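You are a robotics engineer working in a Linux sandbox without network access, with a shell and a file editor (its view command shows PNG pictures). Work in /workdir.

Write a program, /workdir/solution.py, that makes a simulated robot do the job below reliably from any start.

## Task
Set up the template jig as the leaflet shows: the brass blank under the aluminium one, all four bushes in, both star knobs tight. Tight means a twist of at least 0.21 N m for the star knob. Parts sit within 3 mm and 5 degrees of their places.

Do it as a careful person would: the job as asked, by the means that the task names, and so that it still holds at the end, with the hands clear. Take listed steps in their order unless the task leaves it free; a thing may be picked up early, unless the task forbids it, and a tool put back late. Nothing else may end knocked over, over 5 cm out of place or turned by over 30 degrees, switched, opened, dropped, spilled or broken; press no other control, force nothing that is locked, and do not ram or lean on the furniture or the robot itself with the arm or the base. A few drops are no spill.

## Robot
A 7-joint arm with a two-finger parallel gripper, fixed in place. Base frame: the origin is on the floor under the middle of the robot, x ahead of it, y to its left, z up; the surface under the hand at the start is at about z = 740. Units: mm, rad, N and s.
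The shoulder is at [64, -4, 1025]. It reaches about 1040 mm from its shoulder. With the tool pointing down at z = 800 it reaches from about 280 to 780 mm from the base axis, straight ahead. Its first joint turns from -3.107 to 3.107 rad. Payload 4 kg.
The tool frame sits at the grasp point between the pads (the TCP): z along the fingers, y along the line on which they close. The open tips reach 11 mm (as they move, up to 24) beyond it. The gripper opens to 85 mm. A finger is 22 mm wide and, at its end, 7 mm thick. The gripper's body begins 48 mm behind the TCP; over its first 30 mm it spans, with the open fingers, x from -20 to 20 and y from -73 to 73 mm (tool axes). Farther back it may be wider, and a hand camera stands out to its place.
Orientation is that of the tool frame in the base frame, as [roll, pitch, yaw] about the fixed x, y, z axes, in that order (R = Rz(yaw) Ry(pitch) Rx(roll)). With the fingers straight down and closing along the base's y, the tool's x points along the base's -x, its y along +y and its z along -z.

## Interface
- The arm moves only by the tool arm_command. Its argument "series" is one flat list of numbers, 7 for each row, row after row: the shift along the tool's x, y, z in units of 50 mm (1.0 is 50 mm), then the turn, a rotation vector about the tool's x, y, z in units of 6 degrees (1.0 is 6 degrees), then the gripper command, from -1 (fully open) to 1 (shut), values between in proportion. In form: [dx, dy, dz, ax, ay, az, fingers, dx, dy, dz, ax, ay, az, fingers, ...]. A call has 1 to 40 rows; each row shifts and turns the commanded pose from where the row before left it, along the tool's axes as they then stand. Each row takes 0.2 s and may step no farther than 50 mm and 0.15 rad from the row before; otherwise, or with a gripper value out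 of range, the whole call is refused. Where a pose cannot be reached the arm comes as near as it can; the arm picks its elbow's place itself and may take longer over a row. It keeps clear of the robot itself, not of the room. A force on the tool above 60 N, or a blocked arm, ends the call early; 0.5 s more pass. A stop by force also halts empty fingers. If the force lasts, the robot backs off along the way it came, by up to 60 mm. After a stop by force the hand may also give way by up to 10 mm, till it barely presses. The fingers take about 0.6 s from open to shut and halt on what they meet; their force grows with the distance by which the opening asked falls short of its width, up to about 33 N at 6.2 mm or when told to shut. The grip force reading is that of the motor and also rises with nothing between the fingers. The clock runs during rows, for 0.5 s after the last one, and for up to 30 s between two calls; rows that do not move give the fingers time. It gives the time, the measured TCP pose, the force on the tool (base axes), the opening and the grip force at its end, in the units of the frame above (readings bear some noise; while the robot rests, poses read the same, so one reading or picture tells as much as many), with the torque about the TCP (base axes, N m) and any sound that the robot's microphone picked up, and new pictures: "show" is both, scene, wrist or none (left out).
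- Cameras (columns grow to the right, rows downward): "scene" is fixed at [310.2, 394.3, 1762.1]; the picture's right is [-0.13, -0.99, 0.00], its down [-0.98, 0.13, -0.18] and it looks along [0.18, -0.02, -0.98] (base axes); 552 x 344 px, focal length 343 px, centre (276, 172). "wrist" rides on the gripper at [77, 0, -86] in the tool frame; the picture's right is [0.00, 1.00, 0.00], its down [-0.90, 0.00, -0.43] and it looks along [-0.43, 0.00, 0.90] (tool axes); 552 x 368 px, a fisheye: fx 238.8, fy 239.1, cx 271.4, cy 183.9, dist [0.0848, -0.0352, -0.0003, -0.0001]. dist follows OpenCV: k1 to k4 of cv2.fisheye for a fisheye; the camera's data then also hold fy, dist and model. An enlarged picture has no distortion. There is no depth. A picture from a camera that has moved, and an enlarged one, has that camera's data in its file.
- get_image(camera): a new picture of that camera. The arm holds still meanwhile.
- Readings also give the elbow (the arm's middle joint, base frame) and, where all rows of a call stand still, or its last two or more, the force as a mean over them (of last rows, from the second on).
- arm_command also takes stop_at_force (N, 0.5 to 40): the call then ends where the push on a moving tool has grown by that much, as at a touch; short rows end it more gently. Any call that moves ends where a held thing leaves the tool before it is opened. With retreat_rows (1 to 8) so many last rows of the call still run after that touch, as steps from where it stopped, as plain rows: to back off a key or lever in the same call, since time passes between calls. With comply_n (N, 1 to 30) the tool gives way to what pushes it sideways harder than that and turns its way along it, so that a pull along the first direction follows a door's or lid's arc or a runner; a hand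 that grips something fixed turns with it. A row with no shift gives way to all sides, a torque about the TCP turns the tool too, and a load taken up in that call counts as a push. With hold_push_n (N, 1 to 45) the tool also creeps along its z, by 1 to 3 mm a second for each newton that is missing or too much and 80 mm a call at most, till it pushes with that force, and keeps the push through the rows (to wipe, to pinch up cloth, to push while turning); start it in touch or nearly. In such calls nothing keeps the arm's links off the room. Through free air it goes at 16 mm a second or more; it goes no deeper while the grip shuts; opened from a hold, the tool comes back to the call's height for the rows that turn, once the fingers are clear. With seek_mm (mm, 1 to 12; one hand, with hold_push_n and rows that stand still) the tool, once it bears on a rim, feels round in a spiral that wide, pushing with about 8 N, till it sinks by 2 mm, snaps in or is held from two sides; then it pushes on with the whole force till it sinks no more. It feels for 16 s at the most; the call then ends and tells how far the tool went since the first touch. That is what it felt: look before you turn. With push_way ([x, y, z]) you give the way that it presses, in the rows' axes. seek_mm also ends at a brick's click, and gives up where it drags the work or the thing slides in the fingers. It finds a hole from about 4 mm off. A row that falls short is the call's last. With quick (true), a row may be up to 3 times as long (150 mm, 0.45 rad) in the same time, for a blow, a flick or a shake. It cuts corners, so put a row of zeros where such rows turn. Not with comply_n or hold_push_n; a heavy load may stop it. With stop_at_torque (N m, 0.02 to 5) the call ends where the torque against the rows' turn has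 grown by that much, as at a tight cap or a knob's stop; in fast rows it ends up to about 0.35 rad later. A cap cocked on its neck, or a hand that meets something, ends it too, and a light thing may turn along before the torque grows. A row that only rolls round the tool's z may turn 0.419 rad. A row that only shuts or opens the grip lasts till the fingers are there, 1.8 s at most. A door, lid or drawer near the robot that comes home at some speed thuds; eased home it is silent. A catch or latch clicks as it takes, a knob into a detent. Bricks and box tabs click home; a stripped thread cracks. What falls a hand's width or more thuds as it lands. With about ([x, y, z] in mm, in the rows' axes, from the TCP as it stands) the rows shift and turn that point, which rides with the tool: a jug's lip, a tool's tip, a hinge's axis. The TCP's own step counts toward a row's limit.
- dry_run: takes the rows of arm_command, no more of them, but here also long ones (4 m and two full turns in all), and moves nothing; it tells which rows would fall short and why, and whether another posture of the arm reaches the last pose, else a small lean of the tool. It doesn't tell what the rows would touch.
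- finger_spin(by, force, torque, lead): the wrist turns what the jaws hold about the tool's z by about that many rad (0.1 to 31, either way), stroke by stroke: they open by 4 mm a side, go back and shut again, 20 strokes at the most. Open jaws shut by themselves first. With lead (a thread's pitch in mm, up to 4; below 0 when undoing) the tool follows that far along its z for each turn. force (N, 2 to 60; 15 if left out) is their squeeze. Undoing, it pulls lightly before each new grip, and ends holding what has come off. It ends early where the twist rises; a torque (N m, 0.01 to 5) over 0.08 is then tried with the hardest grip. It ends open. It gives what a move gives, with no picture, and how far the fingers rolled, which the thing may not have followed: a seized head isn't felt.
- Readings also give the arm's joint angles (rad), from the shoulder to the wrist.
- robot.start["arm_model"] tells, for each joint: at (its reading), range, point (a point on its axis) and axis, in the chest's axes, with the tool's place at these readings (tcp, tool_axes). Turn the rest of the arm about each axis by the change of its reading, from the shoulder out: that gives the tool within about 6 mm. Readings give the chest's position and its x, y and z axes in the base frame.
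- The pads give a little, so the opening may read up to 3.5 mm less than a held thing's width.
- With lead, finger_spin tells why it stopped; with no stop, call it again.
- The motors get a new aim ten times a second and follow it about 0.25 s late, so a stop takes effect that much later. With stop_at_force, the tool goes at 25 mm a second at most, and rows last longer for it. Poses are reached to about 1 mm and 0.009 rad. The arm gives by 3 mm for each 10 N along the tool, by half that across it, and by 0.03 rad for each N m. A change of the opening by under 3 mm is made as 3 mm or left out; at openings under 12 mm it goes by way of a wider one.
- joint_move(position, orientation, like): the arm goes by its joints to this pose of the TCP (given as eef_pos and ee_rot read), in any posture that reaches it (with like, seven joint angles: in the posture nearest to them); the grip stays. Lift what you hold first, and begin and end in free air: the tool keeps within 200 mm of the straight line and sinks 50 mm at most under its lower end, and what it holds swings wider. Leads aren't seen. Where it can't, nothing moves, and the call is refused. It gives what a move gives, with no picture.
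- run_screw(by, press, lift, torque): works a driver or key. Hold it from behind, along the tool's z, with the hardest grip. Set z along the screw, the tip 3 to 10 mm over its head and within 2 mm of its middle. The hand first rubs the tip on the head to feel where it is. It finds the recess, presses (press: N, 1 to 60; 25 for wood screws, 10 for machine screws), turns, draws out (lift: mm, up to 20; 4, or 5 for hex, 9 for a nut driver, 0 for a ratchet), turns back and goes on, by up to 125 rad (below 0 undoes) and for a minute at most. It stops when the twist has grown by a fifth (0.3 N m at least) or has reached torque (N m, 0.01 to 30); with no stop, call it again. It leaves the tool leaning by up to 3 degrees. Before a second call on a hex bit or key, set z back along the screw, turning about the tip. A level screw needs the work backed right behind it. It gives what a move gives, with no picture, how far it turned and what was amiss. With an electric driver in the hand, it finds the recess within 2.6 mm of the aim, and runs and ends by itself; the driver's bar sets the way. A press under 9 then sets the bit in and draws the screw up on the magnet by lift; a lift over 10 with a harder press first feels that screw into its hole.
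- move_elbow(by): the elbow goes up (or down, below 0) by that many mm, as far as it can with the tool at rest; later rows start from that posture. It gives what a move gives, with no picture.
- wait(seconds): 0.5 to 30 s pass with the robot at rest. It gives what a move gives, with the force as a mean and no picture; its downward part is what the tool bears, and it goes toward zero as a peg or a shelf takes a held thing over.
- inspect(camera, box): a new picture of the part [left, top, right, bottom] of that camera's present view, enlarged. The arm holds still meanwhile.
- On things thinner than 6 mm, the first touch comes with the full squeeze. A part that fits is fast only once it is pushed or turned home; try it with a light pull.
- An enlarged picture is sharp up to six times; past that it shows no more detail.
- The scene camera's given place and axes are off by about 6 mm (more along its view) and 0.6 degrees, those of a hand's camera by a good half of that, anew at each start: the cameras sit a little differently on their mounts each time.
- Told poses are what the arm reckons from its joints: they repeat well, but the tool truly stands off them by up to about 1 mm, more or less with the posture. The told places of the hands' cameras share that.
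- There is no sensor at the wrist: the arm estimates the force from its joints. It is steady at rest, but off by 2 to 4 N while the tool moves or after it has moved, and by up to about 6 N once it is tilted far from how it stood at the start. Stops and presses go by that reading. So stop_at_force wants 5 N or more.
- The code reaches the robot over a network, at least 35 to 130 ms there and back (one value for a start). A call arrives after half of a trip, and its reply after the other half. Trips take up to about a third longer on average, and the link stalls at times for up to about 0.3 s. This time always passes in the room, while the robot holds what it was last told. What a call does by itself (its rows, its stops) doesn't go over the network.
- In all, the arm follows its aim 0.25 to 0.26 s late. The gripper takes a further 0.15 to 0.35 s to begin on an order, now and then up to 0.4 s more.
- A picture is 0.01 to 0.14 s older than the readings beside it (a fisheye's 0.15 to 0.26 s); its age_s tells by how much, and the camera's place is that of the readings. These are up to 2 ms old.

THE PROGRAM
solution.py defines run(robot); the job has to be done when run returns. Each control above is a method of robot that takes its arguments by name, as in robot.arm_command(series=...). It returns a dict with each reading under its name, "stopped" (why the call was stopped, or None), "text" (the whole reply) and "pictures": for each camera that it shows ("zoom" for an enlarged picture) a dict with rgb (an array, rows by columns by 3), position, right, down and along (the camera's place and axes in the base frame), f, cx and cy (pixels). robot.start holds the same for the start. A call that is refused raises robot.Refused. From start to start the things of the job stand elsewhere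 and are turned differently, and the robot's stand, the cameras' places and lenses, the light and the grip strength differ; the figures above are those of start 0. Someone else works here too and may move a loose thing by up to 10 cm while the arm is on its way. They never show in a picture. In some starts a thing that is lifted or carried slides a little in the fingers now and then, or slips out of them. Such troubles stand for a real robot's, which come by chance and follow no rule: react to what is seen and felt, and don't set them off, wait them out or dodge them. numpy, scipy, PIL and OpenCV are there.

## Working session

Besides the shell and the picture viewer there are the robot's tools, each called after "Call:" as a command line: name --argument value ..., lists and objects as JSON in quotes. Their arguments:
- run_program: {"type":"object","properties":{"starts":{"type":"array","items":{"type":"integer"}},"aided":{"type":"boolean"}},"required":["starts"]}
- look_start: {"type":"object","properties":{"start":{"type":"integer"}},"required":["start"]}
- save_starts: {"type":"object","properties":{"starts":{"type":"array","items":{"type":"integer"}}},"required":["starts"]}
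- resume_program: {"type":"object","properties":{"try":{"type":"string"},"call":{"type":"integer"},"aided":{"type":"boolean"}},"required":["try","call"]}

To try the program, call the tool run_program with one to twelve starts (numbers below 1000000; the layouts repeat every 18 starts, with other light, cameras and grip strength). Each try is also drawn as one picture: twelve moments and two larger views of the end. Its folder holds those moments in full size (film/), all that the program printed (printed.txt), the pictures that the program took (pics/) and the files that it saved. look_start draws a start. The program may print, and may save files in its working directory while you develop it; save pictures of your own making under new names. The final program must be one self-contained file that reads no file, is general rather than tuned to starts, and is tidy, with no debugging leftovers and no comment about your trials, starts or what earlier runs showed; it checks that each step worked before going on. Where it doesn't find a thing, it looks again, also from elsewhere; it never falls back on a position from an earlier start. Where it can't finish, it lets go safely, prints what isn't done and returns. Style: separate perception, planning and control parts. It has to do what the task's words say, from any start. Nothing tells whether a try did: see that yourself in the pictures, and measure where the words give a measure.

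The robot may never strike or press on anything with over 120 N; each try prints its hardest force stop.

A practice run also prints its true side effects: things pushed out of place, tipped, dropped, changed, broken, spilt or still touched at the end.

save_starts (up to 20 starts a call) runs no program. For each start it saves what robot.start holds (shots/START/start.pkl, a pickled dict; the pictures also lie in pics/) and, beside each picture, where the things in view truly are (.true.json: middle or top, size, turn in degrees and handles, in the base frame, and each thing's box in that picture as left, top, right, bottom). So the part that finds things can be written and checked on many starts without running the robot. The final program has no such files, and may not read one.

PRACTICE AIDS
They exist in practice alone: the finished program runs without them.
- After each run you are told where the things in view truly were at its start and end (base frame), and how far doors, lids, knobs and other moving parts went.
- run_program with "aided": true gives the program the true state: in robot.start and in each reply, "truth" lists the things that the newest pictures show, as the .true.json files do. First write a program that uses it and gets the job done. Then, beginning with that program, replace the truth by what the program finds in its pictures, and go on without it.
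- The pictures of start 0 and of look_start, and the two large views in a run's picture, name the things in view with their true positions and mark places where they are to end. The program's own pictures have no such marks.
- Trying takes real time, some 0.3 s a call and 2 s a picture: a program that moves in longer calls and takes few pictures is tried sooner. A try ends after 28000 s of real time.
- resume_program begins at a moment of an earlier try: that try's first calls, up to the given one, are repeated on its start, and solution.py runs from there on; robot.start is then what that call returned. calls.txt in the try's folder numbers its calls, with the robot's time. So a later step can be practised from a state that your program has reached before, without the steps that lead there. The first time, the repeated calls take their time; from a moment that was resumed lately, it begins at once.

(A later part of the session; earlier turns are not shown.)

```bash
cd /workdir; cat src/2_perception.py
```

```text
# ====================================================================================== perception

ON_LEVEL = np.array([6, 6, 0.3, 0.002, 0.002, 0.1])  # how far off a thing may be that stands on a known level
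ANYHOW = np.array([6, 6, 5, 0.2, 0.2, 0.2])
VIEW_ERROR = np.array([1, 1, 1, 0.002, 0.002, 0.002])  # by how much two views of the same thing may disagree
SHARP = 0.12  # the contrast from which a line is an edge, not grain
FINE = (1.2, 0.7, 0.4, 0.25)  # the distances, in mm, within which edges are matched, pass by pass


def camera_pose(picture):
    axes = np.stack([picture['right'], picture['down'], picture['along']], 1)
    return pose(picture['position'], turn_of(axes))


def lens(picture, points):
    """The pixels at which points of the camera's frame appear."""
    depth = np.maximum(points[..., 2:], 1.0)
    slope = points[..., :2] / depth
    if 'dist' in picture:
        spread = np.maximum(norm(slope, axis=-1, keepdims=True), 1e-9)
        angle = np.arctan(spread)
        slope = slope / spread * angle * np.polyval([*picture['dist'][::-1], 1], angle ** 2)
    return slope * [picture['f'], picture.get('fy', picture['f'])] + [picture['cx'], picture['cy']]


def sample(image, pixels):
    pixels = pixels.astype(np.float32)
    return cv2.remap(image, pixels[..., 0], pixels[..., 1], cv2.INTER_LINEAR)


def tint(rgb):
    """Redness and blueness on a log scale, where a colour cast is a mere offset."""
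    red, green, blue = np.moveaxis(np.log(rgb + 8.0), -1, 0)
    return np.stack([red - green, blue - green], -1)


class EdgeMap:
    """The edges of an image: their energy, and their direction as a doubled angle, which ignores polarity."""

    def __init__(self, rgb, valid):
        image = cv2.GaussianBlur(np.sqrt(rgb.astype(np.float32) + 10), (0, 0), 0.8)
        across, down = (cv2.Sobel(image, cv2.CV_32F, *order, scale=1 / 8) for order in ((1, 0), (0, 1)))
        self.tensor = np.stack([(across ** 2 - down ** 2).sum(2), (2 * across * down).sum(2),
                                (across ** 2 + down ** 2).sum(2)], -1)
        self.tensor *= valid[..., None]
        energy = self.tensor[..., 2]
        self.grain = 5 * float(np.median(energy[energy > 0])) + 1e-3 if energy.any() else 1.0
        around = (energy + cv2.GaussianBlur(energy, (0, 0), 2)) / 2 + self.grain
        self.field = self.tensor[..., :2] / around[..., None]


def doubled(normals):
    return np.stack([normals[:, 0] ** 2 - normals[:, 1] ** 2, 2 * normals[:, 0] * normals[:, 1]], 1)


class View:
    """A picture, with the pose of what carries the camera and the camera's mount on that."""

    def __init__(self, picture, carrier, mount, blockers=(), heeded=None):
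        self.picture, self.carrier, self.mount, self.blockers = picture, carrier, mount, list(blockers)
        self.rgb = picture['rgb']
        self.heeded = np.ones(self.rgb.shape[:2], np.uint8) if heeded is None else heeded

    @property
    def camera(self):
        return self.carrier @ self.mount

    @property
    def eye(self):
        return self.camera[:3, 3]

    @cached_property
    def edge_map(self):
        return EdgeMap(self.rgb, self.heeded)

    def project(self, points):
        return lens(self.picture, carry(inv(self.camera), points))

    def scale(self, point):
        """Pixels to the mm at a point."""
        return self.picture['f'] / max(carry(inv(self.camera), point)[2], 50)

    def shows(self, points, others=()):
        pixels = self.project(points)
        shown = np.all((pixels > 3) & (pixels < np.array(self.rgb.shape[1::-1]) - 4), axis=1)
        for thing in (*self.blockers, *others):
            shown[shown] = ~thing.hides(points[shown], self.eye)
        return shown

    def from_above(self, frame, half, step):
        """The picture laid on a frame's xy plane, with y along the rows; and where that is valid."""
        line = np.arange(-half, half + step / 2, step)
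        grid = carry(frame, np.stack(np.broadcast_arrays(line[None, :], line[:, None], 0.0), -1).reshape(-1, 3))
        grid = grid.reshape(len(line), len(line), 3)
        blur = 0.35 * step * self.scale(frame[:3, 3])
        pixels = self.project(grid)
        image = sample(cv2.GaussianBlur(self.rgb, (0, 0), blur) if blur > 0.6 else self.rgb, pixels)
        coarse = grid[::4, ::4]
        valid = self.shows(coarse.reshape(-1, 3)).reshape(coarse.shape[:2]).astype(np.uint8)
        valid = cv2.erode(np.kron(valid, np.ones((4, 4), np.uint8)), np.ones((11, 11), np.uint8))
        return image, valid[:len(line), :len(line)] * sample(self.heeded, pixels) > 0

    def beyond(self, things, frame, ignored):
        """An enlarged view without what known things account for, and without some cells of a bench map.

        Of broad things only the edges are left out, since a part may lie on top of them.
        """
        corners = np.float32(list(product((-40, 40), repeat=2))) + carry(inv(frame), self.eye)[:2]
        to_picture = cv2.findHomography(corners + BenchMap.HALF,
                                        self.project(carry(frame, np.c_[corners, np.zeros(4)])))[0]
        heeded = 1 - cv2.warpPerspective(ignored.astype(np.uint8), to_picture, self.rgb.shape[1::-1])
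        for thing in (*things, *self.blockers):
            width = int(self.scale(thing.middle) * (10 if thing.shape is BATTENS else 3)) + 2
            for block in (*thing.shape.prisms, *thing.shape.holes):
                rims = carry(thing.pose, [block.rim(z, 2)[0] for z in (block.low, block.high)])
                if carry(inv(self.camera), rims)[..., 2].min() > 25:
                    rims = np.rint(self.project(rims)).astype(np.int32)
                    hull = cv2.convexHull(np.vstack(rims))
                    cv2.polylines(heeded, [*rims, hull], True, 0, width)
                    if block.half[:2].min() < 12 or thing in self.blockers:
                        cv2.fillConvexPoly(heeded, hull, 0)
        return View(self.picture, self.carrier, self.mount, self.blockers, heeded)

    def on_level(self, pixel, level):
        """The point at a height that a pixel of an enlarged picture shows."""
        slope = (np.asarray(pixel) - [self.picture['cx'], self.picture['cy']]) / self.picture['f']
        ray = self.camera[:3, :3] @ [*slope, 1]
        return self.eye + ray * (level - self.eye[2]) / ray[2]

    def tint_of(self, thing):
        bulk = thing.shape.prisms[0]
        outline = self.project(carry(thing.pose, np.vstack([bulk.rim(z)[0] for z in (bulk.low, bulk.high)])))
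        inside = np.zeros(self.rgb.shape[:2], np.uint8)
        cv2.fillConvexPoly(inside, cv2.convexHull(np.clip(outline, -5000, 5000).astype(np.int32)), 1)
        return np.median(tint(self.rgb[inside > 0]), axis=0) if inside.any() else np.full(2, np.nan)

    @cached_property
    def table_tint(self):
        """The table is the bluest of the large areas in view."""
        tints = tint(cv2.blur(self.rgb, (5, 5))[::4, ::4]).reshape(-1, 2)
        blueness = tints[:, 1] - tints[:, 0]
        return np.median(tints[np.abs(blueness - np.percentile(blueness, 85)) < 0.05], axis=0)


class Trace:
    """The edges of a thing that a view should show."""

    def __init__(self, view, thing, others=()):
        points, tangents = thing.shape.edges(carry(inv(thing.pose), view.eye))
        shown = view.shows(carry(thing.pose, points), others)
        self.view, self.points, self.tangents = view, points[shown], tangents[shown]
        self.share = shown.mean()
        self.scale = view.scale(thing.middle)
        self.worth = max(thing.shape.radius, thing.shape.height) / 2  # so many independent points; neighbours err alike

    def pixels(self, seen_at):
        """The edge points' pixels, with the thing at a pose in the camera's frame."""
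        return lens(self.view.picture, carry(seen_at, self.points))

    def normals(self, seen_at):
        way = lens(self.view.picture, carry(seen_at, self.points + 0.01 * self.tangents)) - self.pixels(seen_at)
        return way[:, ::-1] * [-1, 1] / np.maximum(norm(way, axis=1, keepdims=True), 1e-9)

    def best_shift(self, seen_at, reach):
        """The shift in the picture, of so many mm at the most, that lays the edges best on the picture's."""
        step = max(1.0, reach * self.scale / 20)
        line = np.arange(-20, 21) * step
        shifts = np.stack(np.meshgrid(line, line), -1).reshape(-1, 2)
        shifts = shifts[norm(shifts, axis=1) <= reach * self.scale]
        field = cv2.GaussianBlur(self.view.edge_map.field, (0, 0), max(0.7 * step, 0.3 * self.scale))
        found = sample(field, self.pixels(seen_at)[:, None] + shifts)
        return shifts[np.argmax(np.einsum('psk,pk->s', found, doubled(self.normals(seen_at))))]

    def match(self, seen_at, within):
        """For each edge point: how far along its normal the picture's edge lies, and how surely."""
        width = max(within * self.scale, 0.9)
        offsets = np.arange(-np.ceil(5 * width), np.ceil(5 * width) + 1) / 2
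        normals, edges = self.normals(seen_at), self.view.edge_map
        line = self.pixels(seen_at)[:, None] + offsets[:, None] * normals[:, None]
        sideways = normals[:, None, ::-1] * [-1, 1] * min(0.3 * self.scale, 2)
        tensor = sum(sample(edges.tensor, line + side * sideways) for side in (-1, 0, 1)) / 3
        lined_up = np.einsum('pok,pk->po', tensor[..., :2], doubled(normals))
        strength = cv2.GaussianBlur(np.sqrt(np.maximum(2 * lined_up - tensor[..., 2], 0)), (5, 1), 1.0)
        before, here, after = strength[:, :-2], strength[:, 1:-1], strength[:, 2:]
        places = offsets[1:-1] + 0.25 * (before - after) / np.minimum(before - 2 * here + after, -1e-9)
        peaks = (here >= before) & (here > after)
        merit = peaks * here / (here + np.sqrt(edges.grain)) * np.exp(-0.5 * (places / width) ** 2)
        best = (np.arange(len(merit)), merit.argmax(1))
        return np.where(peaks, places, 0)[best], merit[best]


def align(traces, seen_at, spread, reach=0.0, passes=FINE):
    """Finds the numbers that lay the traces on their pictures, and the score there.

    seen_at(numbers, trace) gives the traced thing's pose in the camera's frame. The numbers are
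    expected within about `spread` of nought, and the edges within `reach` of where they are drawn.
    """
    traces = [trace for trace in traces if len(trace.points) >= 12]
    numbers = np.zeros(len(spread))
    if not traces:
        return numbers, 0.0

    def improve(findings):
        stiffness, pull = np.eye(len(spread)), -numbers / spread
        for trace, (offsets, weights) in zip(traces, findings):
            pixels, normals = trace.pixels(seen_at(numbers, trace)), trace.normals(seen_at(numbers, trace))
            slopes = np.stack([((trace.pixels(seen_at(numbers + nudge, trace)) - pixels) * normals).sum(1)
                               for nudge in np.diag(spread) / 100], 1) * 100
            weights = weights * trace.worth / max(len(offsets), 60) / max(0.12 * trace.scale, 0.4) ** 2
            stiffness += slopes.T @ (slopes * weights[:, None])
            pull += slopes.T @ (offsets * weights)
        return numbers + spread * np.linalg.solve(stiffness, pull)

    if reach:
        drawn = [seen_at(numbers, trace) for trace in traces]
        numbers = improve([(trace.normals(at) @ trace.best_shift(at, reach), np.ones(len(trace.points)))
                           for trace, at in zip(traces, drawn)])
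    for within in np.repeat(passes, 2):
        numbers = improve([trace.match(seen_at(numbers, trace), within) for trace in traces])
    merits = [trace.match(seen_at(numbers, trace), 0.35)[1].mean() * min(1, 2.5 * trace.share) for trace in traces]
    return numbers, float(np.mean(merits))


def refine(views, thing, spread=ON_LEVEL, reach=0.0, others=(), axes=np.eye(4), passes=FINE):
    """The thing where the views show it. The spread is along and about the given axes, through its middle."""
    pivot = pose(thing.middle, turn_of(axes))
    numbers, score = align([Trace(view, thing, others) for view in views],
                           lambda by, trace: inv(trace.view.camera) @ nudged(thing.pose, by, pivot),
                           np.asarray(spread, float), reach, passes)
    return Thing(thing.shape, nudged(thing.pose, numbers, pivot), score)


def stencil(cells, normals, half):
    """An image of edge points, given in cells from its middle, for matching with an EdgeMap's field."""
    cells = np.clip(np.rint(cells).astype(int) + half, 0, 2 * half)
    image = np.zeros((2 * half + 1, 2 * half + 1, 2), np.float32)
    np.add.at(image, (cells[:, 1], cells[:, 0]), doubled(normals) / len(cells))
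    return image


def propose(view, shape, spot, radius, count, step=None):
    """The likeliest places of a shape that stands upright at the spot's height, within a square round the spot."""
    step = step or (1.0 if shape.radius < 40 else 2.0)
    level, half, reach = shape.prisms[0].high, int(shape.radius / step) + 2, int(np.ceil(radius / step))
    points, tangents = shape.edges(UP * 1e5)
    top = np.abs(points[:, 2] - level) < 2
    count_of_turns = 1 if shape.turns == ROUND else int(2 * np.pi / shape.turns * shape.radius / (2.5 * step)) + 1
    turns = [yawed(2 * np.pi / shape.turns * i / count_of_turns) for i in range(count_of_turns)]
    field = EdgeMap(*view.from_above(pose(spot + UP * level), (reach + half) * step, step)).field
    scores = np.array([cv2.matchTemplate(field, stencil(carry(turn, points[top])[:, :2] / step,
                                                        carry(turn @ yawed(np.pi / 2), tangents[top]), half),
                                         cv2.TM_CCORR) for turn in turns])
    best, found = scores.max(0), []
    for _ in range(count):
        _, score, _, (column, row) = cv2.minMaxLoc(best)
        place = pose(spot + step * np.array([column - reach, row - reach, 0]))
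        found.append(Thing(shape, place @ turns[scores[:, row, column].argmax()], score))
        cv2.circle(best, (column, row), int(shape.prisms[0].half[:2].min() / step), -1.0, -1)
    return found


@lru_cache(maxsize=None)
def attitudes(shape):
    """Poses about the shape's middle that cover every way in which it may come to rest."""
    headings = np.arange(0, np.pi if shape.turns == 2 else 2 * np.pi, min(5 / shape.span, 0.3))
    if shape.turns > 2:
        pitches, rolls = [0], range(0, 91 if shape.flips else 181, 15)
    else:
        pitches, rolls = range(-20, 21, 10), [*range(-45, 46, 15), *[-70, 70, 90] * bool(shape.tilts)]
    spins = (0, 20, 40) if shape is KNOB else [0]
    return [yawed(heading) @ pitched(pitch) @ rolled(roll) @ yawed(spin) @ pose(-UP * shape.height / 2)
            for heading, (pitch, roll, spin) in product(headings, np.radians(list(product(pitches, rolls, spins))))
            if shape.turns < ROUND or roll % np.pi or not heading]


def glimpse(views, shape, spot, reach):
    """For each attitude of a shape, the place near a spot at which the views show it best; the likeliest first."""
    step = max(shape.span / 30, 1.0)
    line = np.arange(-reach, reach + 1, step)
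    places = spot + np.stack(np.meshgrid(line, line, line), -1).reshape(-1, 3)
    half, leeway = int(1.2 * shape.span / step), int(1.8 * reach / step)
    crops = []
    for view in views:
        cell, middle, size = step * view.scale(spot), view.project(spot), 2 * (half + leeway) + 1
        pixels = middle + cell * (np.moveaxis(np.mgrid[:size, :size][::-1], 0, -1) - half - leeway)
        coarse = sample(cv2.GaussianBlur(view.rgb, (0, 0), 0.35 * cell), pixels)
        field = cv2.GaussianBlur(EdgeMap(coarse, sample(view.heeded, pixels)).field, (0, 0), 0.7)
        shifts = np.clip(np.rint((view.project(places) - middle) / cell).astype(int) + leeway, 0, 2 * leeway)
        crops.append((view, cell, middle, field, shifts @ [1, 2 * leeway + 1]))
    found = []
    for attitude in attitudes(shape):
        thing, scores = Thing(shape, pose(spot) @ attitude), 0
        for view, cell, middle, field, shifts in crops:
            points, tangents = shape.edges(carry(inv(thing.pose), view.eye))
            start, ahead = (view.project(carry(thing.pose, at)) for at in (points, points + 0.01 * tangents))
            normals = (ahead - start)[:, ::-1] * [-1, 1] / (norm(ahead - start, axis=1, keepdims=True) + 1e-9)
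            fit = cv2.matchTemplate(field, stencil((start - middle) / cell, normals, half), cv2.TM_CCORR)
            scores = scores + fit.ravel()[shifts] / len(views)
        found.append(Thing(shape, pose(places[scores.argmax()]) @ attitude, scores.max()))
    return sorted(found, key=lambda thing: -thing.score)


def novelties(view, shape, spot, count):
    """The points, at the spot's height, round which a view shows the most edges within a shape's size."""
    scale, image = view.scale(spot), np.sqrt(view.rgb.astype(np.float32) + 10)
    sharp = norm(cv2.GaussianBlur(image, (0, 0), 1) - cv2.GaussianBlur(image, (0, 0), 2), axis=2)  # shadows are soft
    strength = np.clip(sharp / SHARP - 1, 0, 1) * view.heeded
    size = int((shape.span + 5) * scale)
    dome = np.maximum(1 - (np.hypot(*np.mgrid[-size:size + 1, -size:size + 1]) / size) ** 4, 0)
    length = cv2.filter2D(strength, -1, dome, borderType=cv2.BORDER_CONSTANT) / (3 * scale)  # of edge, in mm
    found = []
    while len(found) < count and length.max() > 0.6 * shape.span:
        pixel = cv2.minMaxLoc(length)[3]
        found.append(view.on_level(pixel, spot[2]))
        cv2.circle(length, pixel, int(1.5 * size), 0.0, -1)
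    return found


def has_colour(view, thing):
    """Whether a thing's colour, measured against the table's, suits its shape."""
    red, blue = view.tint_of(thing) - view.table_tint
    return {None: True,
            'wood': red > 0.2 and blue < -0.22 and red > -0.62 * blue,
            'brass': blue < -0.35 and red < -0.62 * blue,
            'red': red > 0.55 and red > -1.8 * blue,
            'grey': red < 0.35 and -0.35 < blue < 0.2,
            'blue': blue > 0.12}[thing.shape.colour]


def borne_out(views, thing, others):
    """A thing's score in views that may disagree a little."""
    return np.mean([refine([view], thing, VIEW_ERROR, 0, others).score for view in views])


def identify(views, fresh_views, shape, spot, hints, others):
    """The poses in which close views may show a shape near a spot.

    A pose has to explain edges of the fresh views, which leave out what is known, unless it grew out of a hint.
    """
    def fitted(guess, reach=0):
        return refine(views, guess, ANYHOW, reach, others, passes=(3, 2, *FINE))

    found = sorted(map(fitted, glimpse(fresh_views, shape, spot, 18 + shape.span / 4)[:240]),
                   key=lambda thing: -thing.score)
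    found = [thing for thing in found if refine(fresh_views, thing, passes=()).score > 0.1][:12]
    hinted = [fitted(Thing(shape, hint), reach) for hint in hints for reach in (0, 8)]
    found += [thing for thing in hinted if not any(reaches_into(thing, other) for other in others)]
    verdict = all if shape.colour == 'grey' else any  # glare makes anything look grey
    return [thing for thing in found if verdict(has_colour(view, thing) for view in views)]


def detect(view, shape, spot, radius):
    """The things of a shape that a view shows standing upright at the spot's height, round the spot."""
    found = [refine([view], guess, ON_LEVEL, 3) for guess in propose(view, shape, spot, radius, 4)
             if guess.score > 0.2 and has_colour(view, guess)]
    return [thing for thing in found if thing.seen]


def in_fingers(view, expected):
    """A held part, given in the tool's frame, where it shows. It may have slid down, or been knocked askew."""
    thing = Thing(expected.shape, view.carrier @ expected.pose)
    across = view.carrier[:3, 1]
    jaws = pose(thing.middle, UP * np.arctan2(-across[0], across[1]))

    def fit(slide, pitch, spread, reach, doubt):
        start = Thing(thing.shape, nudged(thing.pose, [0, 0, -slide, 0, np.radians(pitch), 0], jaws))
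        found = refine([view], start, spread, reach, axes=jaws)
        return found.score - doubt, found

    findings = [fit(0, 0, [0.6, 0.6, 0.5, 0.003, 0.005, 0.003], 2, 0)]
    findings += [fit(slide, 0, [0.4, 0.6, 2, 0.003, 0.005, 0.003], 2, 0.03) for slide in np.arange(2, 22, 2.5)]
    if max(merit for merit, _ in findings) < 0.6:
        findings += [fit(slide, pitch, [5, 0.6, 5, 0.05, 0.1, 0.1], 10, 0.08)
                     for slide in (0, 6) for pitch in (0, 6, -6, 14, -14, 25, -25)]
    _, best = max(findings, key=lambda finding: finding[0])
    return Thing(expected.shape, inv(view.carrier) @ best.pose, best.score)


def fits(part, goal):
    """Whether a part stands at a goal, with some margin to what the job allows."""
    error = inv(goal) @ part.nearest(goal)
    shift = part.middle - carry(goal, UP * part.shape.height / 2)
    turn = turn_of(error)[:2 if part.shape.turns > 2 else 3]  # round parts and knobs may stand turned anyhow
    return norm(shift[:2]) < 2 and abs(shift[2]) < 2.2 and norm(turn) < np.radians(4.5)


def reaches_into(one, other, roughly=False):
    """Whether the middle of one thing's bulk lies within another's."""
    bulk = other.shape.prisms[0]
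    inside = carry(inv(other.pose) @ one.pose, one.shape.prisms[0].centre) - bulk.centre
    return bulk.distance(inside[:2]) < 3 * roughly and abs(inside[2]) < bulk.half[2] + roughly * one.shape.height / 5


def distinct(sightings, known=()):
    """The best sighting of each thing, leaving out what is known already.

    Glare bleaches brass, but nothing tints aluminium: a blank that looks yellow in any view is the brass one.
    """
    kept = []
    for thing in sorted(sightings, key=lambda thing: -thing.score - 0.2 * (thing.shape is BRASS_BLANK)):
        if not any(reaches_into(thing, other, True) or reaches_into(other, thing, True) for other in (*known, *kept)):
            kept.append(thing)
    return kept


def calibrate(views, base):
    """The wrist camera's true mount and the base's pose, from views of the base from many sides."""
    mount = views[0].mount
    loose = np.array([6, 6, 6, 0.008, 0.008, 0.02])
    seen = {view: inv(view.camera) @ refine([view], base, loose, 14, passes=(3, 2, *FINE)).pose for view in views}
    spread = np.array([8, 8, 8, 0.002, 0.002, 0.03, 4, 4, 4, 0.01, 0.01, 0.01])

    def placed(by):
        return base.pose @ pose(by[:3], by[3:6]), mount @ pose(by[6:9], by[9:])

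    def misfit(by):
        at, mounted = placed(by)
        errors = [inv(at) @ view.carrier @ mounted @ seen[view] for view in views]
        return np.concatenate([np.r_[error[:3, 3], 100 * turn_of(error)] for error in errors] + [by / spread / 3])

    start = least_squares(misfit, np.zeros(12), loss='soft_l1', f_scale=0.5, x_scale=spread).x

    def seen_at(by, trace):
        at, mounted = placed(start + by)
        return inv(trace.view.carrier @ mounted) @ at

    numbers, score = align([Trace(view, base) for view in views], seen_at, spread, passes=(1.0, 0.7, 0.5))
    at, mounted = placed(start + numbers)
    return mounted, Thing(BASE, pose(at[:3, 3], UP * heading_of(at)), score)


def disc(radius):
    return cv2.getStructuringElement(cv2.MORPH_ELLIPSE, (2 * radius + 1, 2 * radius + 1))


def grown(mask, cells):
    return cv2.distanceTransform((~mask).astype(np.uint8), cv2.DIST_L2, 5) <= cells


class BenchMap:
    """Where bare table has been seen, on a grid in the base's frame; y points away from the robot."""
    HALF, STEP = 640, 2

    def __init__(self, frame):
        self.frame = frame
        self.bare = np.zeros((2 * self.HALF // self.STEP + 1,) * 2, bool)

    def add(self, view):
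        image, valid = view.from_above(self.frame, self.HALF, self.STEP)
        off = tint(cv2.blur(image, (3, 3))) - view.table_tint
        self.bare |= valid & (np.abs(off[..., 1] - off[..., 0]) < 0.095)

    @property
    def table(self):
        """The one connected stretch of bare table."""
        solid = cv2.morphologyEx(self.bare.astype(np.uint8), cv2.MORPH_OPEN, disc(2))
        _, labels, stats, _ = cv2.connectedComponentsWithStats(solid)
        return labels == 1 + np.argmax(stats[1:, cv2.CC_STAT_AREA])

    @property
    def walls(self):
        """All that is too broad to be a part and may be tall: the walls, the leaflets, and what is unseen."""
        table = self.table
        low = ~grown(~grown(table, 55 / self.STEP), 55 / self.STEP) | table
        before_table = (np.cumsum(low, axis=0) == 0) & low.any(0)
        return grown(grown(~(low | before_table), 16 / self.STEP) & ~(table | before_table), 6 / self.STEP)
```

```bash
cd /workdir; cat src/3_planning.py
```

```text
# ======================================================================================== planning

SHOULDER = np.array([60.0, 0.0, 1025.0])
UPPER_ARM, FOREARM, WRIST_TO_TCP = 420.8, 314.4, 309.5
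FINGER_PLAY = (6.0, 3.0)  # the gaps that may be left between each pad and a part, the roomier first
GRASP_DEPTHS = (-5.5, -4, -2.5, -1, 0.6, 2, 3.5, 5, 6.5, 8.5, 11)  # how far the tips pass the middle of a grip
SIGHT = np.array([-np.sin(0.14), 0, np.cos(0.14)])  # in the tool frame: the middle of the camera's free field


def downward(heading, pitch=0.0):
    """Fingers down, with the camera's side toward the heading; a pitch swings the fingers that way."""
    return yawed(heading) @ rolled(np.pi) @ pitched(pitch)


def bearing(points):
    return np.arctan2(points[..., 1] - SHOULDER[1], points[..., 0] - SHOULDER[0])


def drawn_in(outward, radius, height):
    """Fingers down, so far out from the shoulder and so high over it."""
    return pose(SHOULDER) @ yawed(outward) @ pose((radius, 0, height)) @ downward(0)


def lean_of(tools):
    return np.arccos(np.clip(-tools[..., 2, 2], -1, 1))


def wrist_of(tools):
    return tools[..., :3, 3] - WRIST_TO_TCP * tools[..., :3, 2]


def swivel_of(tools):
    """How far the camera's side is turned from pointing away from the robot, leaving aside any lean."""
    heading = np.arctan2(tools[..., 1, 0] + tools[..., 0, 1], tools[..., 0, 0] - tools[..., 1, 1])
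    return wrap(heading - bearing(wrist_of(tools)))


def strain(tools):
    """How awkward each tool pose is for the arm with its elbow up; infinite where it is out of reach."""
    along, wrist, swivel = tools[:, :3, 2], wrist_of(tools), swivel_of(tools)
    span, outward = norm(wrist - SHOULDER, axis=1), bearing(wrist)
    bent = np.arccos(np.clip((span ** 2 + FOREARM ** 2 - UPPER_ARM ** 2) / (2 * span * FOREARM), -1, 1))
    slope = np.arcsin((wrist[:, 2] - SHOULDER[2]) / span) - bent
    forearm = np.stack([np.cos(slope) * np.cos(outward), np.cos(slope) * np.sin(outward), np.sin(slope)], 1)
    hinge = np.cross(forearm, along)
    bend = np.arctan2(norm(hinge, axis=1), (forearm * along).sum(1))
    hinge /= np.maximum(norm(hinge, axis=1, keepdims=True), 1e-9)
    twist = np.arccos(np.clip(hinge[:, 1] * np.cos(outward) - hinge[:, 0] * np.sin(outward), -1, 1))
    roll = np.arctan2((hinge * tools[:, :3, 0]).sum(1), -(hinge * tools[:, :3, 1]).sum(1))
    roll = np.maximum(np.abs(swivel + wrap(roll - swivel)), np.abs(swivel))
    radius = norm((wrist - SHOULDER)[:, :2], axis=1)
    cost = (lean_of(tools) / 0.6) ** 2 + 0.05 * roll + 4 * np.maximum(roll - 2.2, 0)
    for value, easy, limit in ((span, 690, 722), (span, 330, 285), (radius, 240, 170), (bend, 1.6, 1.9),
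                               (bend, 0.55, 0.3), (twist, 0.9, 1.7), (roll, 1.7, 3.0), (lean_of(tools), 1.0, 1.25)):
        used = np.maximum((value - easy) / (limit - easy), 0)
        cost = cost + np.where(used > 1, np.inf, 2 * used ** 2)
    return cost


@lru_cache(maxsize=None)
def hand_points(opening, play):
    """Points all over the hand in the tool frame, closest together at the fingers."""
    fingers = finger_prisms(opening, play)
    tip = finger_tip(opening)
    points = np.vstack([prism.shell(5) for prism in fingers[:4]] + [prism.shell(14) for prism in fingers[4:]]
                       + [PALM.shell(20)] + [prism.shell(30) for prism in WRIST])
    return points[(points[:, 2] > tip - 13) | (np.abs(points[:, 0]) > 8.9) | (points[:, 2] < tip - 37)]


def cells_of(points):
    """The rows and columns of a map with 1 mm cells at points of the base's frame."""
    cells = np.clip(np.rint(points[..., :2]).astype(int) + BenchMap.HALF, 0, 2 * BenchMap.HALF)
    return cells[..., 1], cells[..., 0]


class Terrain:
    """How high things stand over the bench, as a map with 1 mm cells."""
    MARGINS = (1, 3, 6)

    def __init__(self, ground, things):
        self.ground, self.inward = ground, inv(ground.frame)
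        heights = np.zeros(ground.walls.shape, np.float32)
        blocks = [(carry(self.inward @ thing.pose, np.vstack([prism.rim(z)[0] for z in (prism.low, prism.high)])))
                  for thing in things for prism in thing.shape.prisms]
        for block in sorted(blocks, key=lambda block: block[:, 2].max()):
            outline = cv2.convexHull(np.rint((block[:, :2] + BenchMap.HALF) * 16).astype(np.int32))
            cv2.fillConvexPoly(heights, outline, float(block[:, 2].max()), shift=4)
        self.heights = heights
        self.layers = [np.maximum(cv2.dilate(heights, disc(margin)), ground.backdrop) for margin in self.MARGINS]
        self.layers[1:] = [np.maximum(layer, ground.clutter) for layer in self.layers[1:]]

    def depths(self, poses, points):
        """For each margin, pose and point of it: how deeply the point lies under the top of what stands there."""
        local = carry(self.inward @ poses, points)
        cells = cells_of(local)
        return np.array([layer[cells] - local[..., 2] for layer in self.layers])

    def remoteness(self, point):
        """How hard the walls and the arm's reach make it to get at a point from all sides."""
        return (max(110 - self.ground.from_walls[cells_of(carry(self.inward, point))], 0)
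                + max(abs(norm((point - SHOULDER)[:2]) - 500) - 150, 0))

    def rises(self, poses, points):
        """For each margin and pose: how far the points would have to rise to be clear."""
        return self.depths(poses, points).max(-1)

    def bears(self, part):
        """Whether a part can rest where it was seen: neither in the air nor sunk into the table."""
        return (self.rises(part.pose[None], part.shape.surface)[1, 0] > -4
                and carry(self.inward, part.outline)[:, 2].min() > -4)

    def settled(self, part):
        """The pose nearest to a part's in which it would rest on level ground."""
        axis = part.pose[:3, 2]
        tilt = np.arccos(np.clip(axis[2], -1, 1))
        rests = np.radians([0, *part.shape.tilts, *[180] * part.shape.flips])
        hinge = np.cross(UP, axis) / max(np.sin(tilt), 1e-9)
        level = nudged(part.pose, np.r_[0, 0, 0, hinge * (rests[np.abs(rests - tilt).argmin()] - tilt)],
                       pose(part.middle))
        heights = carry(level, part.shape.rims[0])[:, 2]
        sunk = self.depths(level[None], part.shape.rims[0][heights < heights.min() + 1])[0, 0]
        return Thing(part.shape, raised(level, sunk[sunk < 6].max(initial=-6)))

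    def perch(self, eye, point):
        """Where a part would lie that shows in line with a point near the table: there, or on top of something."""
        ray = point + np.outer(np.arange(-3, 48, 3), (eye - point) / (eye - point)[2])
        depths = self.depths(np.eye(4)[None], ray)[:, 0]
        borne = ((-17 < depths) & (depths < -5)).any(0)
        return ray[borne].mean(0) if borne.any() else point

    def eased(self, part):
        """A part's pose, shifted a little if that takes it out of something that it seems to reach into."""
        shifts = sorted((shift for shift in product(range(-4, 5), repeat=2) if norm(shift) <= 4), key=norm)
        poses = np.array([pose((*shift, 0)) @ part.pose for shift in shifts])
        return poses[np.argmax(self.rises(poses, part.shape.surface)[0] < 4)]

    def costs(self, tools, points, leeway=0.0):
        """The cost of each tool pose, and by how much of the leeway it must stop short to stay clear."""
        costs, short = strain(tools), np.zeros(len(tools))
        reachable = np.flatnonzero(np.isfinite(costs))
        if len(reachable):
            tight, *roomy = np.maximum(self.rises(tools[reachable], points) + 0.8, 0)
            crowding = sum(weight * np.minimum(rise - tight, 4) for weight, rise in zip((0.8, 0.3), roomy))
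            lifted = strain(raised(tools[reachable], 60))
            costs[reachable] += np.where((tight > leeway) | np.isinf(lifted), np.inf, 0.15 * tight + crowding)
            short[reachable] = tight
        return costs, short

    def free_spots(self, near, count=3):
        """Roomy, well reached points on the bare table, some way apart."""
        taken = (self.heights > 0) | (self.ground.clutter > 0) | self.ground.walls | ~self.ground.table
        room = cv2.distanceTransform((~taken).astype(np.uint8), cv2.DIST_L2, 5)[::8, ::8]
        cells = np.argwhere(room > 30)
        spots = carry(self.ground.frame, np.c_[cells[:, ::-1] * 8 - BenchMap.HALF, np.zeros(len(cells))])
        costs = (0.3 * norm(spots - near, axis=1) + 0.6 * np.abs(norm((spots - SHOULDER)[:, :2], axis=1) - 520)
                 - 3 * np.minimum(room[tuple(cells.T)], 70))
        chosen = []
        while len(chosen) < count and np.isfinite(costs).any():
            chosen.append(spots[costs.argmin()])
            costs[norm(spots - chosen[-1], axis=1) < 70] = np.inf
        return chosen


class Ground:
    """A BenchMap in 1 mm cells, with whatever low things the surveyed parts do not account for."""
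    WALL = 1e4
    STEEPNESS = 2.6  # a leaflet leans back from its near edge, and rises by less than this for each mm

    def __init__(self, bench, parts):
        def fine(mask):
            return np.kron(mask, np.ones((BenchMap.STEP,) * 2, bool))[:2 * BenchMap.HALF + 1, :2 * BenchMap.HALF + 1]

        self.frame, self.walls = bench.frame, fine(bench.walls)
        table = fine(bench.table).astype(np.uint8)
        for part in parts:
            outline = carry(inv(self.frame) @ part.pose, part.shape.rims[0])[:, :2] + BenchMap.HALF
            hull = cv2.convexHull(outline.astype(np.int32))
            cv2.fillConvexPoly(table, hull, 1)
            cv2.polylines(table, [hull], True, 1, 30)
        self.table = table > 0
        self.from_walls = cv2.distanceTransform((~self.walls).astype(np.uint8), cv2.DIST_L2, 5)
        self.clutter = np.float32(BATTEN_HEIGHT) * ~self.table
        depth = cv2.dilate(np.cumsum(self.walls, axis=0, dtype=np.float32), np.ones((1, 61), np.uint8))
        self.backdrop = self.walls * np.where(depth < 120, 10 + self.STEEPNESS * depth, np.float32(self.WALL))


@dataclass(frozen=True, eq=False)
class Grasp:
    tool: np.ndarray  # in the part's frame
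    turn: np.ndarray  # what the closing jaws do to the part
    width: float
    play: float
    cost: float


@lru_cache(maxsize=None)
def grasps(shape):
    """The ways to hold a shape, the best first. The more of a grip's faces lies well inside the pads, the better."""
    found = []
    for grip in shape.grips:
        face = np.array(list(product(np.arange(-grip.half_x, grip.half_x + 1), [0],
                                     np.linspace(-grip.half_z, grip.half_z, 11))))
        leans = np.radians(np.arange(-168, 181, 12) if shape.tilts else np.arange(-48, 49, 12))
        if shape.turns > 2 and grip.frame[2, 2] < 0.5:  # the ends of a round part are alike at every lean
            leans = np.radians([0, 30])
        steps = int((grip.half_x - 7) // 7) if grip.half_x > 20 else 3
        offsets = [(7 * step, 0) if grip.half_x > 20 else (0, 3 * step) for step in range(-steps, steps + 1)]
        holds = []
        for lean, (slide, aside), depth in product(leans, offsets, GRASP_DEPTHS):
            tool = pose((slide, 0, 0)) @ downward(0, lean) @ pose((aside, 0, depth - finger_tip(grip.width)))
            x, _, z = carry(inv(tool), face).T
            inside = np.clip(np.minimum(PAD_HALF - np.abs(x), finger_tip(grip.width) - z) / 4, 0, 1)
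            holds.append((tool, lean, slide + aside, inside.sum()))
        full = max(cover for _, lean, _, cover in holds if lean == 0)
        for (tool, lean, offset, cover), skew in product(holds, shape.skews):
            if cover > 0.12 * full:
                cost = grip.cost + (offset / 15) ** 2 + 0.8 * (lean != 0) + 5 * (skew != 0)
                cost += 4 * max(1 - cover / full, 0)
                turn = nudged(np.eye(4), np.r_[0, 0, 0, skew * UP], grip.frame @ pose((offset, 0, 0)))
                found += [Grasp(grip.frame @ tool, turn, grip.width, play, cost + 1.5 * snug)
                          for snug, play in enumerate(FINGER_PLAY) if grip.width + 2 * play < FULL_OPENING]
    return sorted(found, key=lambda grasp: grasp.cost)


@dataclass
class Transfer:
    """One pick and place: the part's pose, up to symmetry, before and after, and the grasp that joins them."""
    start: np.ndarray
    goal: np.ndarray
    grasp: Grasp
    cost: float
    short: float         # how far over the goal the fingers may have to let go
    final: bool = False  # whether the goal is its seat; else it is only set down, to be gripped anew

    @property
    def pick(self):
        return self.start @ self.grasp.tool


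def best_transfer(terrain, part, goals, leeway, shunned, limit=np.inf):
    """The cheapest way to take a part to one of some poses, shunning picks like those that have failed."""
    alike = part.pose @ part.shape.symmetries
    turning = 0.1 * np.arccos(np.clip(alike[:, :3, 0] @ goals[:, :3, 0].T, -1, 1))
    best = None
    for grasp in grasps(part.shape):
        if grasp.cost >= limit:
            break
        starts = alike @ grasp.turn
        picks, places = starts @ grasp.tool, goals @ grasp.tool
        if grasp.cost + strain(picks).min() + strain(places).min() >= limit:
            continue
        picking = terrain.costs(picks, hand_points(grasp.width, grasp.play), 1.5 * part.shape.thin)[0]
        for failed in shunned:
            picking += 3 * ((norm(picks[:, :3, 3] - failed[:3, 3], axis=1) < 12)
                            & (np.abs(picks[:, :3, 1] @ failed[:3, 1]) > 0.9))
        if grasp.cost + picking.min() >= limit:
            continue
        placing, short = terrain.costs(places, hand_points(grasp.width, FINGER_PLAY[1]), leeway)
        totals = grasp.cost + picking[:, None] + placing + turning
        start, goal = np.unravel_index(totals.argmin(), totals.shape)
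        if totals[start, goal] < limit:
            limit = totals[start, goal]
            best = Transfer(starts[start], goals[goal], grasp, limit, short[goal])
    return best


def set_down_poses(terrain, part, tilts):
    """Poses on free spots. A part is laid on its side only so that the hand can come at it aslant, from its top."""
    shape = part.shape
    frames = np.array([pose(spot) @ yawed(heading) for spot in terrain.free_spots(part.middle)
                       for heading in np.arange(18) * np.pi / 9])
    if tilts[0] % 180:
        aslant = [raised(frames @ downward(side * np.pi / 2, side * 0.8), 45) for side in SIDES]
        frames = frames[np.min([terrain.costs(tools, hand_points(20, 0))[0] for tools in aslant], 0).argsort()[:12]]
    rests = [shape.rest(tilt) @ yawed(quarter * np.pi / 2) for tilt in tilts
             for quarter in range(0, 4, 4 // np.gcd(shape.turns, 4) if tilt % 180 else 4)]
    poses = np.array([frame @ rest for frame in frames for rest in rests])
    crowding = terrain.rises(poses, shape.shell)[-1]
    return poses[crowding <= max(crowding.min(), 1)]


def plan_transfer(terrain, part, goal, shunned, choosy):
    """Takes a part to its goal, if it has one, or else to a free spot; None if neither works.

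    There it is stood up if that can be done, else laid on its side, else left upside down, to be gripped anew.
    If choosy, the detour is also made where the direct way is merely awkward.
    """
    shape = part.shape
    direct = None if goal is None else best_transfer(terrain, part, goal @ shape.symmetries, shape.drop, shunned, 40)
    if direct:
        direct.final = True
        if not choosy or direct.cost < 8:
            return direct
    attitudes = [([0] * (shape is not PIN), 1.5)]
    if not direct:
        attitudes += [([tilt for tilt in shape.tilts if tilt < 180], 6), ([180] * (180 in shape.tilts), 1.5)]
    for tilts, leeway in attitudes:
        aside = tilts and best_transfer(terrain, part, set_down_poses(terrain, part, tilts), leeway, shunned,
                                        direct.cost - 5 if direct else 40)
        if aside:
            return aside
    return direct


@dataclass
class Push:
    tool: np.ndarray  # beside the part
    opening: int
    stroke: np.ndarray
    cost: float


@lru_cache(maxsize=None)
def pushing_hands(opening):
    """Tool poses that have one finger's tip, or both if they are shut, on z = 0 and just short of x = 0."""
    leans = [np.eye(4)] + [tilted(side * 0.55) for tilted in (rolled, pitched) for side in SIDES if not opening]
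    tools = []
    for lean, side, quarter in product(leans, SIDES if opening else [0], range(4)):
        tool = lean @ downward(quarter * np.pi / 2) @ pose((0, side * (opening + 7) / 2, -finger_tip(opening)))
        points = carry(tool, hand_points(opening, 0))
        x, y, z = points[norm(points, axis=1) < 25].T
        edge = y[z < z.min() + 1]
        tools += [pose((-x.max() - 4, -touching, -z.min())) @ tool
                  for touching in np.linspace(edge.min() + 3, edge.max() - 3, 3 if np.ptp(edge) > 10 else 1)]
    return np.array(tools)


class Stranded:
    """A part that cannot be gripped where it lies, as a box round it: x along its length, z = 0 where it rests."""
    STROKES = (15, 30, 50, 75, 110)

    def __init__(self, terrain, part):
        body = carry(part.pose, part.shape.surface)
        middle, sizes, angle = cv2.minAreaRect(np.float32(body[:, :2]))
        self.terrain, self.itself = terrain, Terrain(terrain.ground, [part])
        self.half = np.array([max(sizes), min(sizes)]) / 2
        frame = pose((*middle, body[:, 2].min()), UP * np.radians(angle + 90 * (sizes[0] < sizes[1])))
        self.body = carry(inv(frame), body)
        self.frame = raised(frame, max(terrain.ground.frame[2, 3] - frame[2, 3], 0))

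    def hemmed_in(self, at):
        """The share of the ground that is taken under the part, plus that where the fingers would go."""
        def taken(frame, reach, across):
            points = np.stack(np.meshgrid(np.arange(-reach, reach + 4, 4), across, 0), -1).reshape(-1, 3)
            return (self.terrain.depths(frame[None], points)[:, 0] > 2).reshape(3 * len(across), -1).mean(0)

        sides = [taken(frame, 0.8 * along + 9, np.outer(SIDES, across + np.arange(0, 24, 4)).ravel())
                 for frame, (along, across) in ((at, self.half), (at @ yawed(np.pi / 2), self.half[::-1]))
                 if 2 * across < FULL_OPENING - 8]
        beside = min((np.convolve(side, [1 / 6] * 6, 'valid').min() + side.mean() / 3 for side in sides), default=1)
        return taken(at, self.half[0], np.linspace(-0.7, 0.7, 5) * self.half[1]).mean() + beside

    def pushed(self, contact, length):
        """Where a stroke leaves it, and how doubtful that is. It swings freely, or as it is forced to."""
        lever, stroke, forced = contact[:3, 3] * [1, 1, 0], contact[:3, 0] * length, np.linspace(-0.4, 0.4, 17)
        swing = np.cross(lever, stroke)[2] / (lever @ lever + self.half @ self.half / 3.5)
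        ends = np.array([self.frame @ pose(lever + stroke, UP * turn) @ pose(-lever) for turn in swing + forced])
        core = self.body[::3] * np.r_[1 - 2.5 / self.half, 1]
        jams = 60 * np.sqrt(np.mean(self.terrain.depths(ends, core)[0] > 2, axis=1)) + 2 * np.abs(forced)
        glancing = abs(np.sin(2 * heading_of(contact))) * (1 - self.half[1] / self.half[0])
        return ends[jams.argmin()], jams.min() + 6 * abs(swing) + 30 * glancing

    def outcome(self, contact, length):
        """How badly it may lie after a stroke."""
        end, doubt = self.pushed(contact, length)
        return doubt + 40 * self.hemmed_in(end) + 0.3 * self.terrain.remoteness(end[:3, 3]) + length / 100

    def contacts(self):
        """Frames on top of its outline, all round, where a finger that moves along their x would meet it first."""
        square = heading_of(inv(self.frame) @ self.terrain.ground.frame)
        for heading in (*np.arange(16) * np.pi / 8, *(square + np.arange(4) * np.pi / 2)):
            along, across, height = carry(yawed(-heading), self.body).T
            for aside in np.arange(-(across.max() // 7), across.max() / 7) * 7:
                met = (np.abs(across - aside) < 4) & (along < along.min() + 3)
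                if met.any():
                    yield yawed(heading) @ pose((along.min(), aside, height[met].max()))

    def pushes(self, contact, length):
        """The ways in which the hand can get behind a contact and make a stroke."""
        top = contact[2, 3]
        start = raised(self.frame @ contact, -top)
        stroke = start[:3, 0] * (length + 8)
        stages = np.array([pose(stroke * share) for share in np.linspace(0, 1, 3 + length // 12)])
        for opening in (0, 50, 84):
            tools, points = start @ pushing_hands(opening), hand_points(opening, 0)
            tools = tools[np.isfinite(self.terrain.costs(tools, points, top - 2)[0])]
            for tool in tools[self.itself.rises(tools, points)[0] < 1]:
                costs, short = self.terrain.costs(stages @ tool, points, top - 2)
                yield Push(raised(tool, short.max()), opening, stroke, costs.max() / 2 + 0.5 * (opening > 0))

    def best_push(self, shunned):
        """The push that best brings it into the open, shunning those that have been tried; None if there is none."""
        best, limit = None, np.inf
        strokes = [(self.outcome(*stroke), stroke) for stroke in product(self.contacts(), self.STROKES)]
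        for outcome, stroke in sorted(strokes, key=lambda pair: pair[0]):
            for push in self.pushes(*stroke) if outcome < limit else ():
                cost = outcome + push.cost + sum(2 * (norm((push.tool - tried)[:2, 3]) < 12) for tried in shunned)
                if cost < limit:
                    best, limit = push, cost
        return best


def bystanders(part, others):
    """The small parts that stand so close to a part that they may hinder the fingers, the closest first."""
    gaps = {other: cdist(part.outline[:, :2], other.outline[:, :2]).min() for other in others
            if other is not part and other.shape not in (*PLATES, PIN)}
    return sorted((other for other in gaps if gaps[other] < 25), key=gaps.get)


def spinning_pose(knob):
    """The tool square over a knob that stands on its stud, with the pads on two lobes each."""
    tools = pose(knob.middle, UP * heading_of(knob.pose)) @ KNOB.symmetries
    tools = raised(tools @ downward(0), KNOB.height / 2 - 13 + finger_tip(KNOB.grips[0].width))
    return tools[np.argmin(strain(tools) + np.abs(wrap(heading_of(tools) - bearing(knob.middle))))]


def viewpoint(terrain, target, distance, way=-UP):
    """A tool pose from which the wrist camera looks at a point, as nearly along the given way as is easy."""
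    turns = [bearing(target) + turn for turn in np.radians(np.arange(-135, 136, 22.5))]
    tools = np.array([aimed(target, distance, downward(turn, pitch))
                      for turn in turns for pitch in np.arange(-0.45, 1.1, 0.2)])
    askew = np.arccos(np.clip(tools[:, :3, :3] @ SIGHT @ way, -1, 1))
    costs = terrain.costs(tools, hand_points(FULL_OPENING, 0))[0] + (askew / 0.3) ** 2
    costs[terrain.rises(tools, hand_points(FULL_OPENING, 0))[-1] > -25] = np.inf
    return tools[costs.argmin()] if np.isfinite(costs).any() else None


def aimed(target, distance, turn):
    """The tool, turned as given, with the camera at a distance from the target and the target in its free field."""
    return pose(target) @ turn @ pose(-distance * SIGHT - WRIST[1].centre * [1, 1, 0] + [0, 0, 86])


def blend(start, end):
    """Poses in easy steps from one to the other, turning the way that keeps the wrist within its range."""
    def split(tool):
        axis = np.cross(-UP, tool[:3, 2])
        lean = axis * lean_of(tool) / max(norm(axis), 1e-9)
        return np.r_[tool[:3, 3], lean, bearing(wrist_of(tool)) + swivel_of(tool)]

    first, last = split(start), split(end)
    change = last - first
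    rows = max(norm(change[:3]) / 35, norm(change[3:6]) / 0.08 + abs(change[6]) / 0.14, 1)
    return [pose(at[:3], at[3:6]) @ downward(at[6]) for at in np.linspace(first, last, int(np.ceil(rows)) + 1)[1:]]


def route(terrain, start, end, points):
    """Poses that lead up from the start, across over all that stands on the bench, and down to the end."""
    def through(*stops):
        path = np.array([start] + [step for pair in zip((start, *stops), (*stops, end)) for step in blend(*pair)])
        dense = np.concatenate([path] + [path[:-1] + share * (path[1:] - path[:-1]) for share in (1 / 3, 2 / 3)])
        lowest = carry(dense, points)[..., 2].min(1) - terrain.ground.frame[2, 3]
        rises = np.maximum(terrain.rises(dense, points)[-1], KNOB.height - lowest)
        open_air = rises < Ground.WALL / 2
        path[:, 2, 3] = np.maximum(path[:, 2, 3], (dense[:, 2, 3] + rises + 12)[open_air].max(initial=0))
        return 1000 * np.count_nonzero(~open_air) + path[:, 2, 3].min() + 40 * len(stops), path

    hub = terrain.ground.frame[:3, 3] * [1, 1, 0] + UP * max(start[2, 3], end[2, 3])
    over_hub = [pose(hub, turn_of(tool)) for tool in (start, end)]
    _, path = min(through(), through(over_hub[0]), through(over_hub[1]), through(*over_hub), key=lambda way: way[0])
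    climb = blend(start, path[0]) + [path[0]] if path[0][2, 3] > start[2, 3] + 1 else []
    sink = [path[-1]] + blend(path[-1], end) if path[-1][2, 3] > end[2, 3] + 1 else []
    return climb + list(path[1:]) + sink
```

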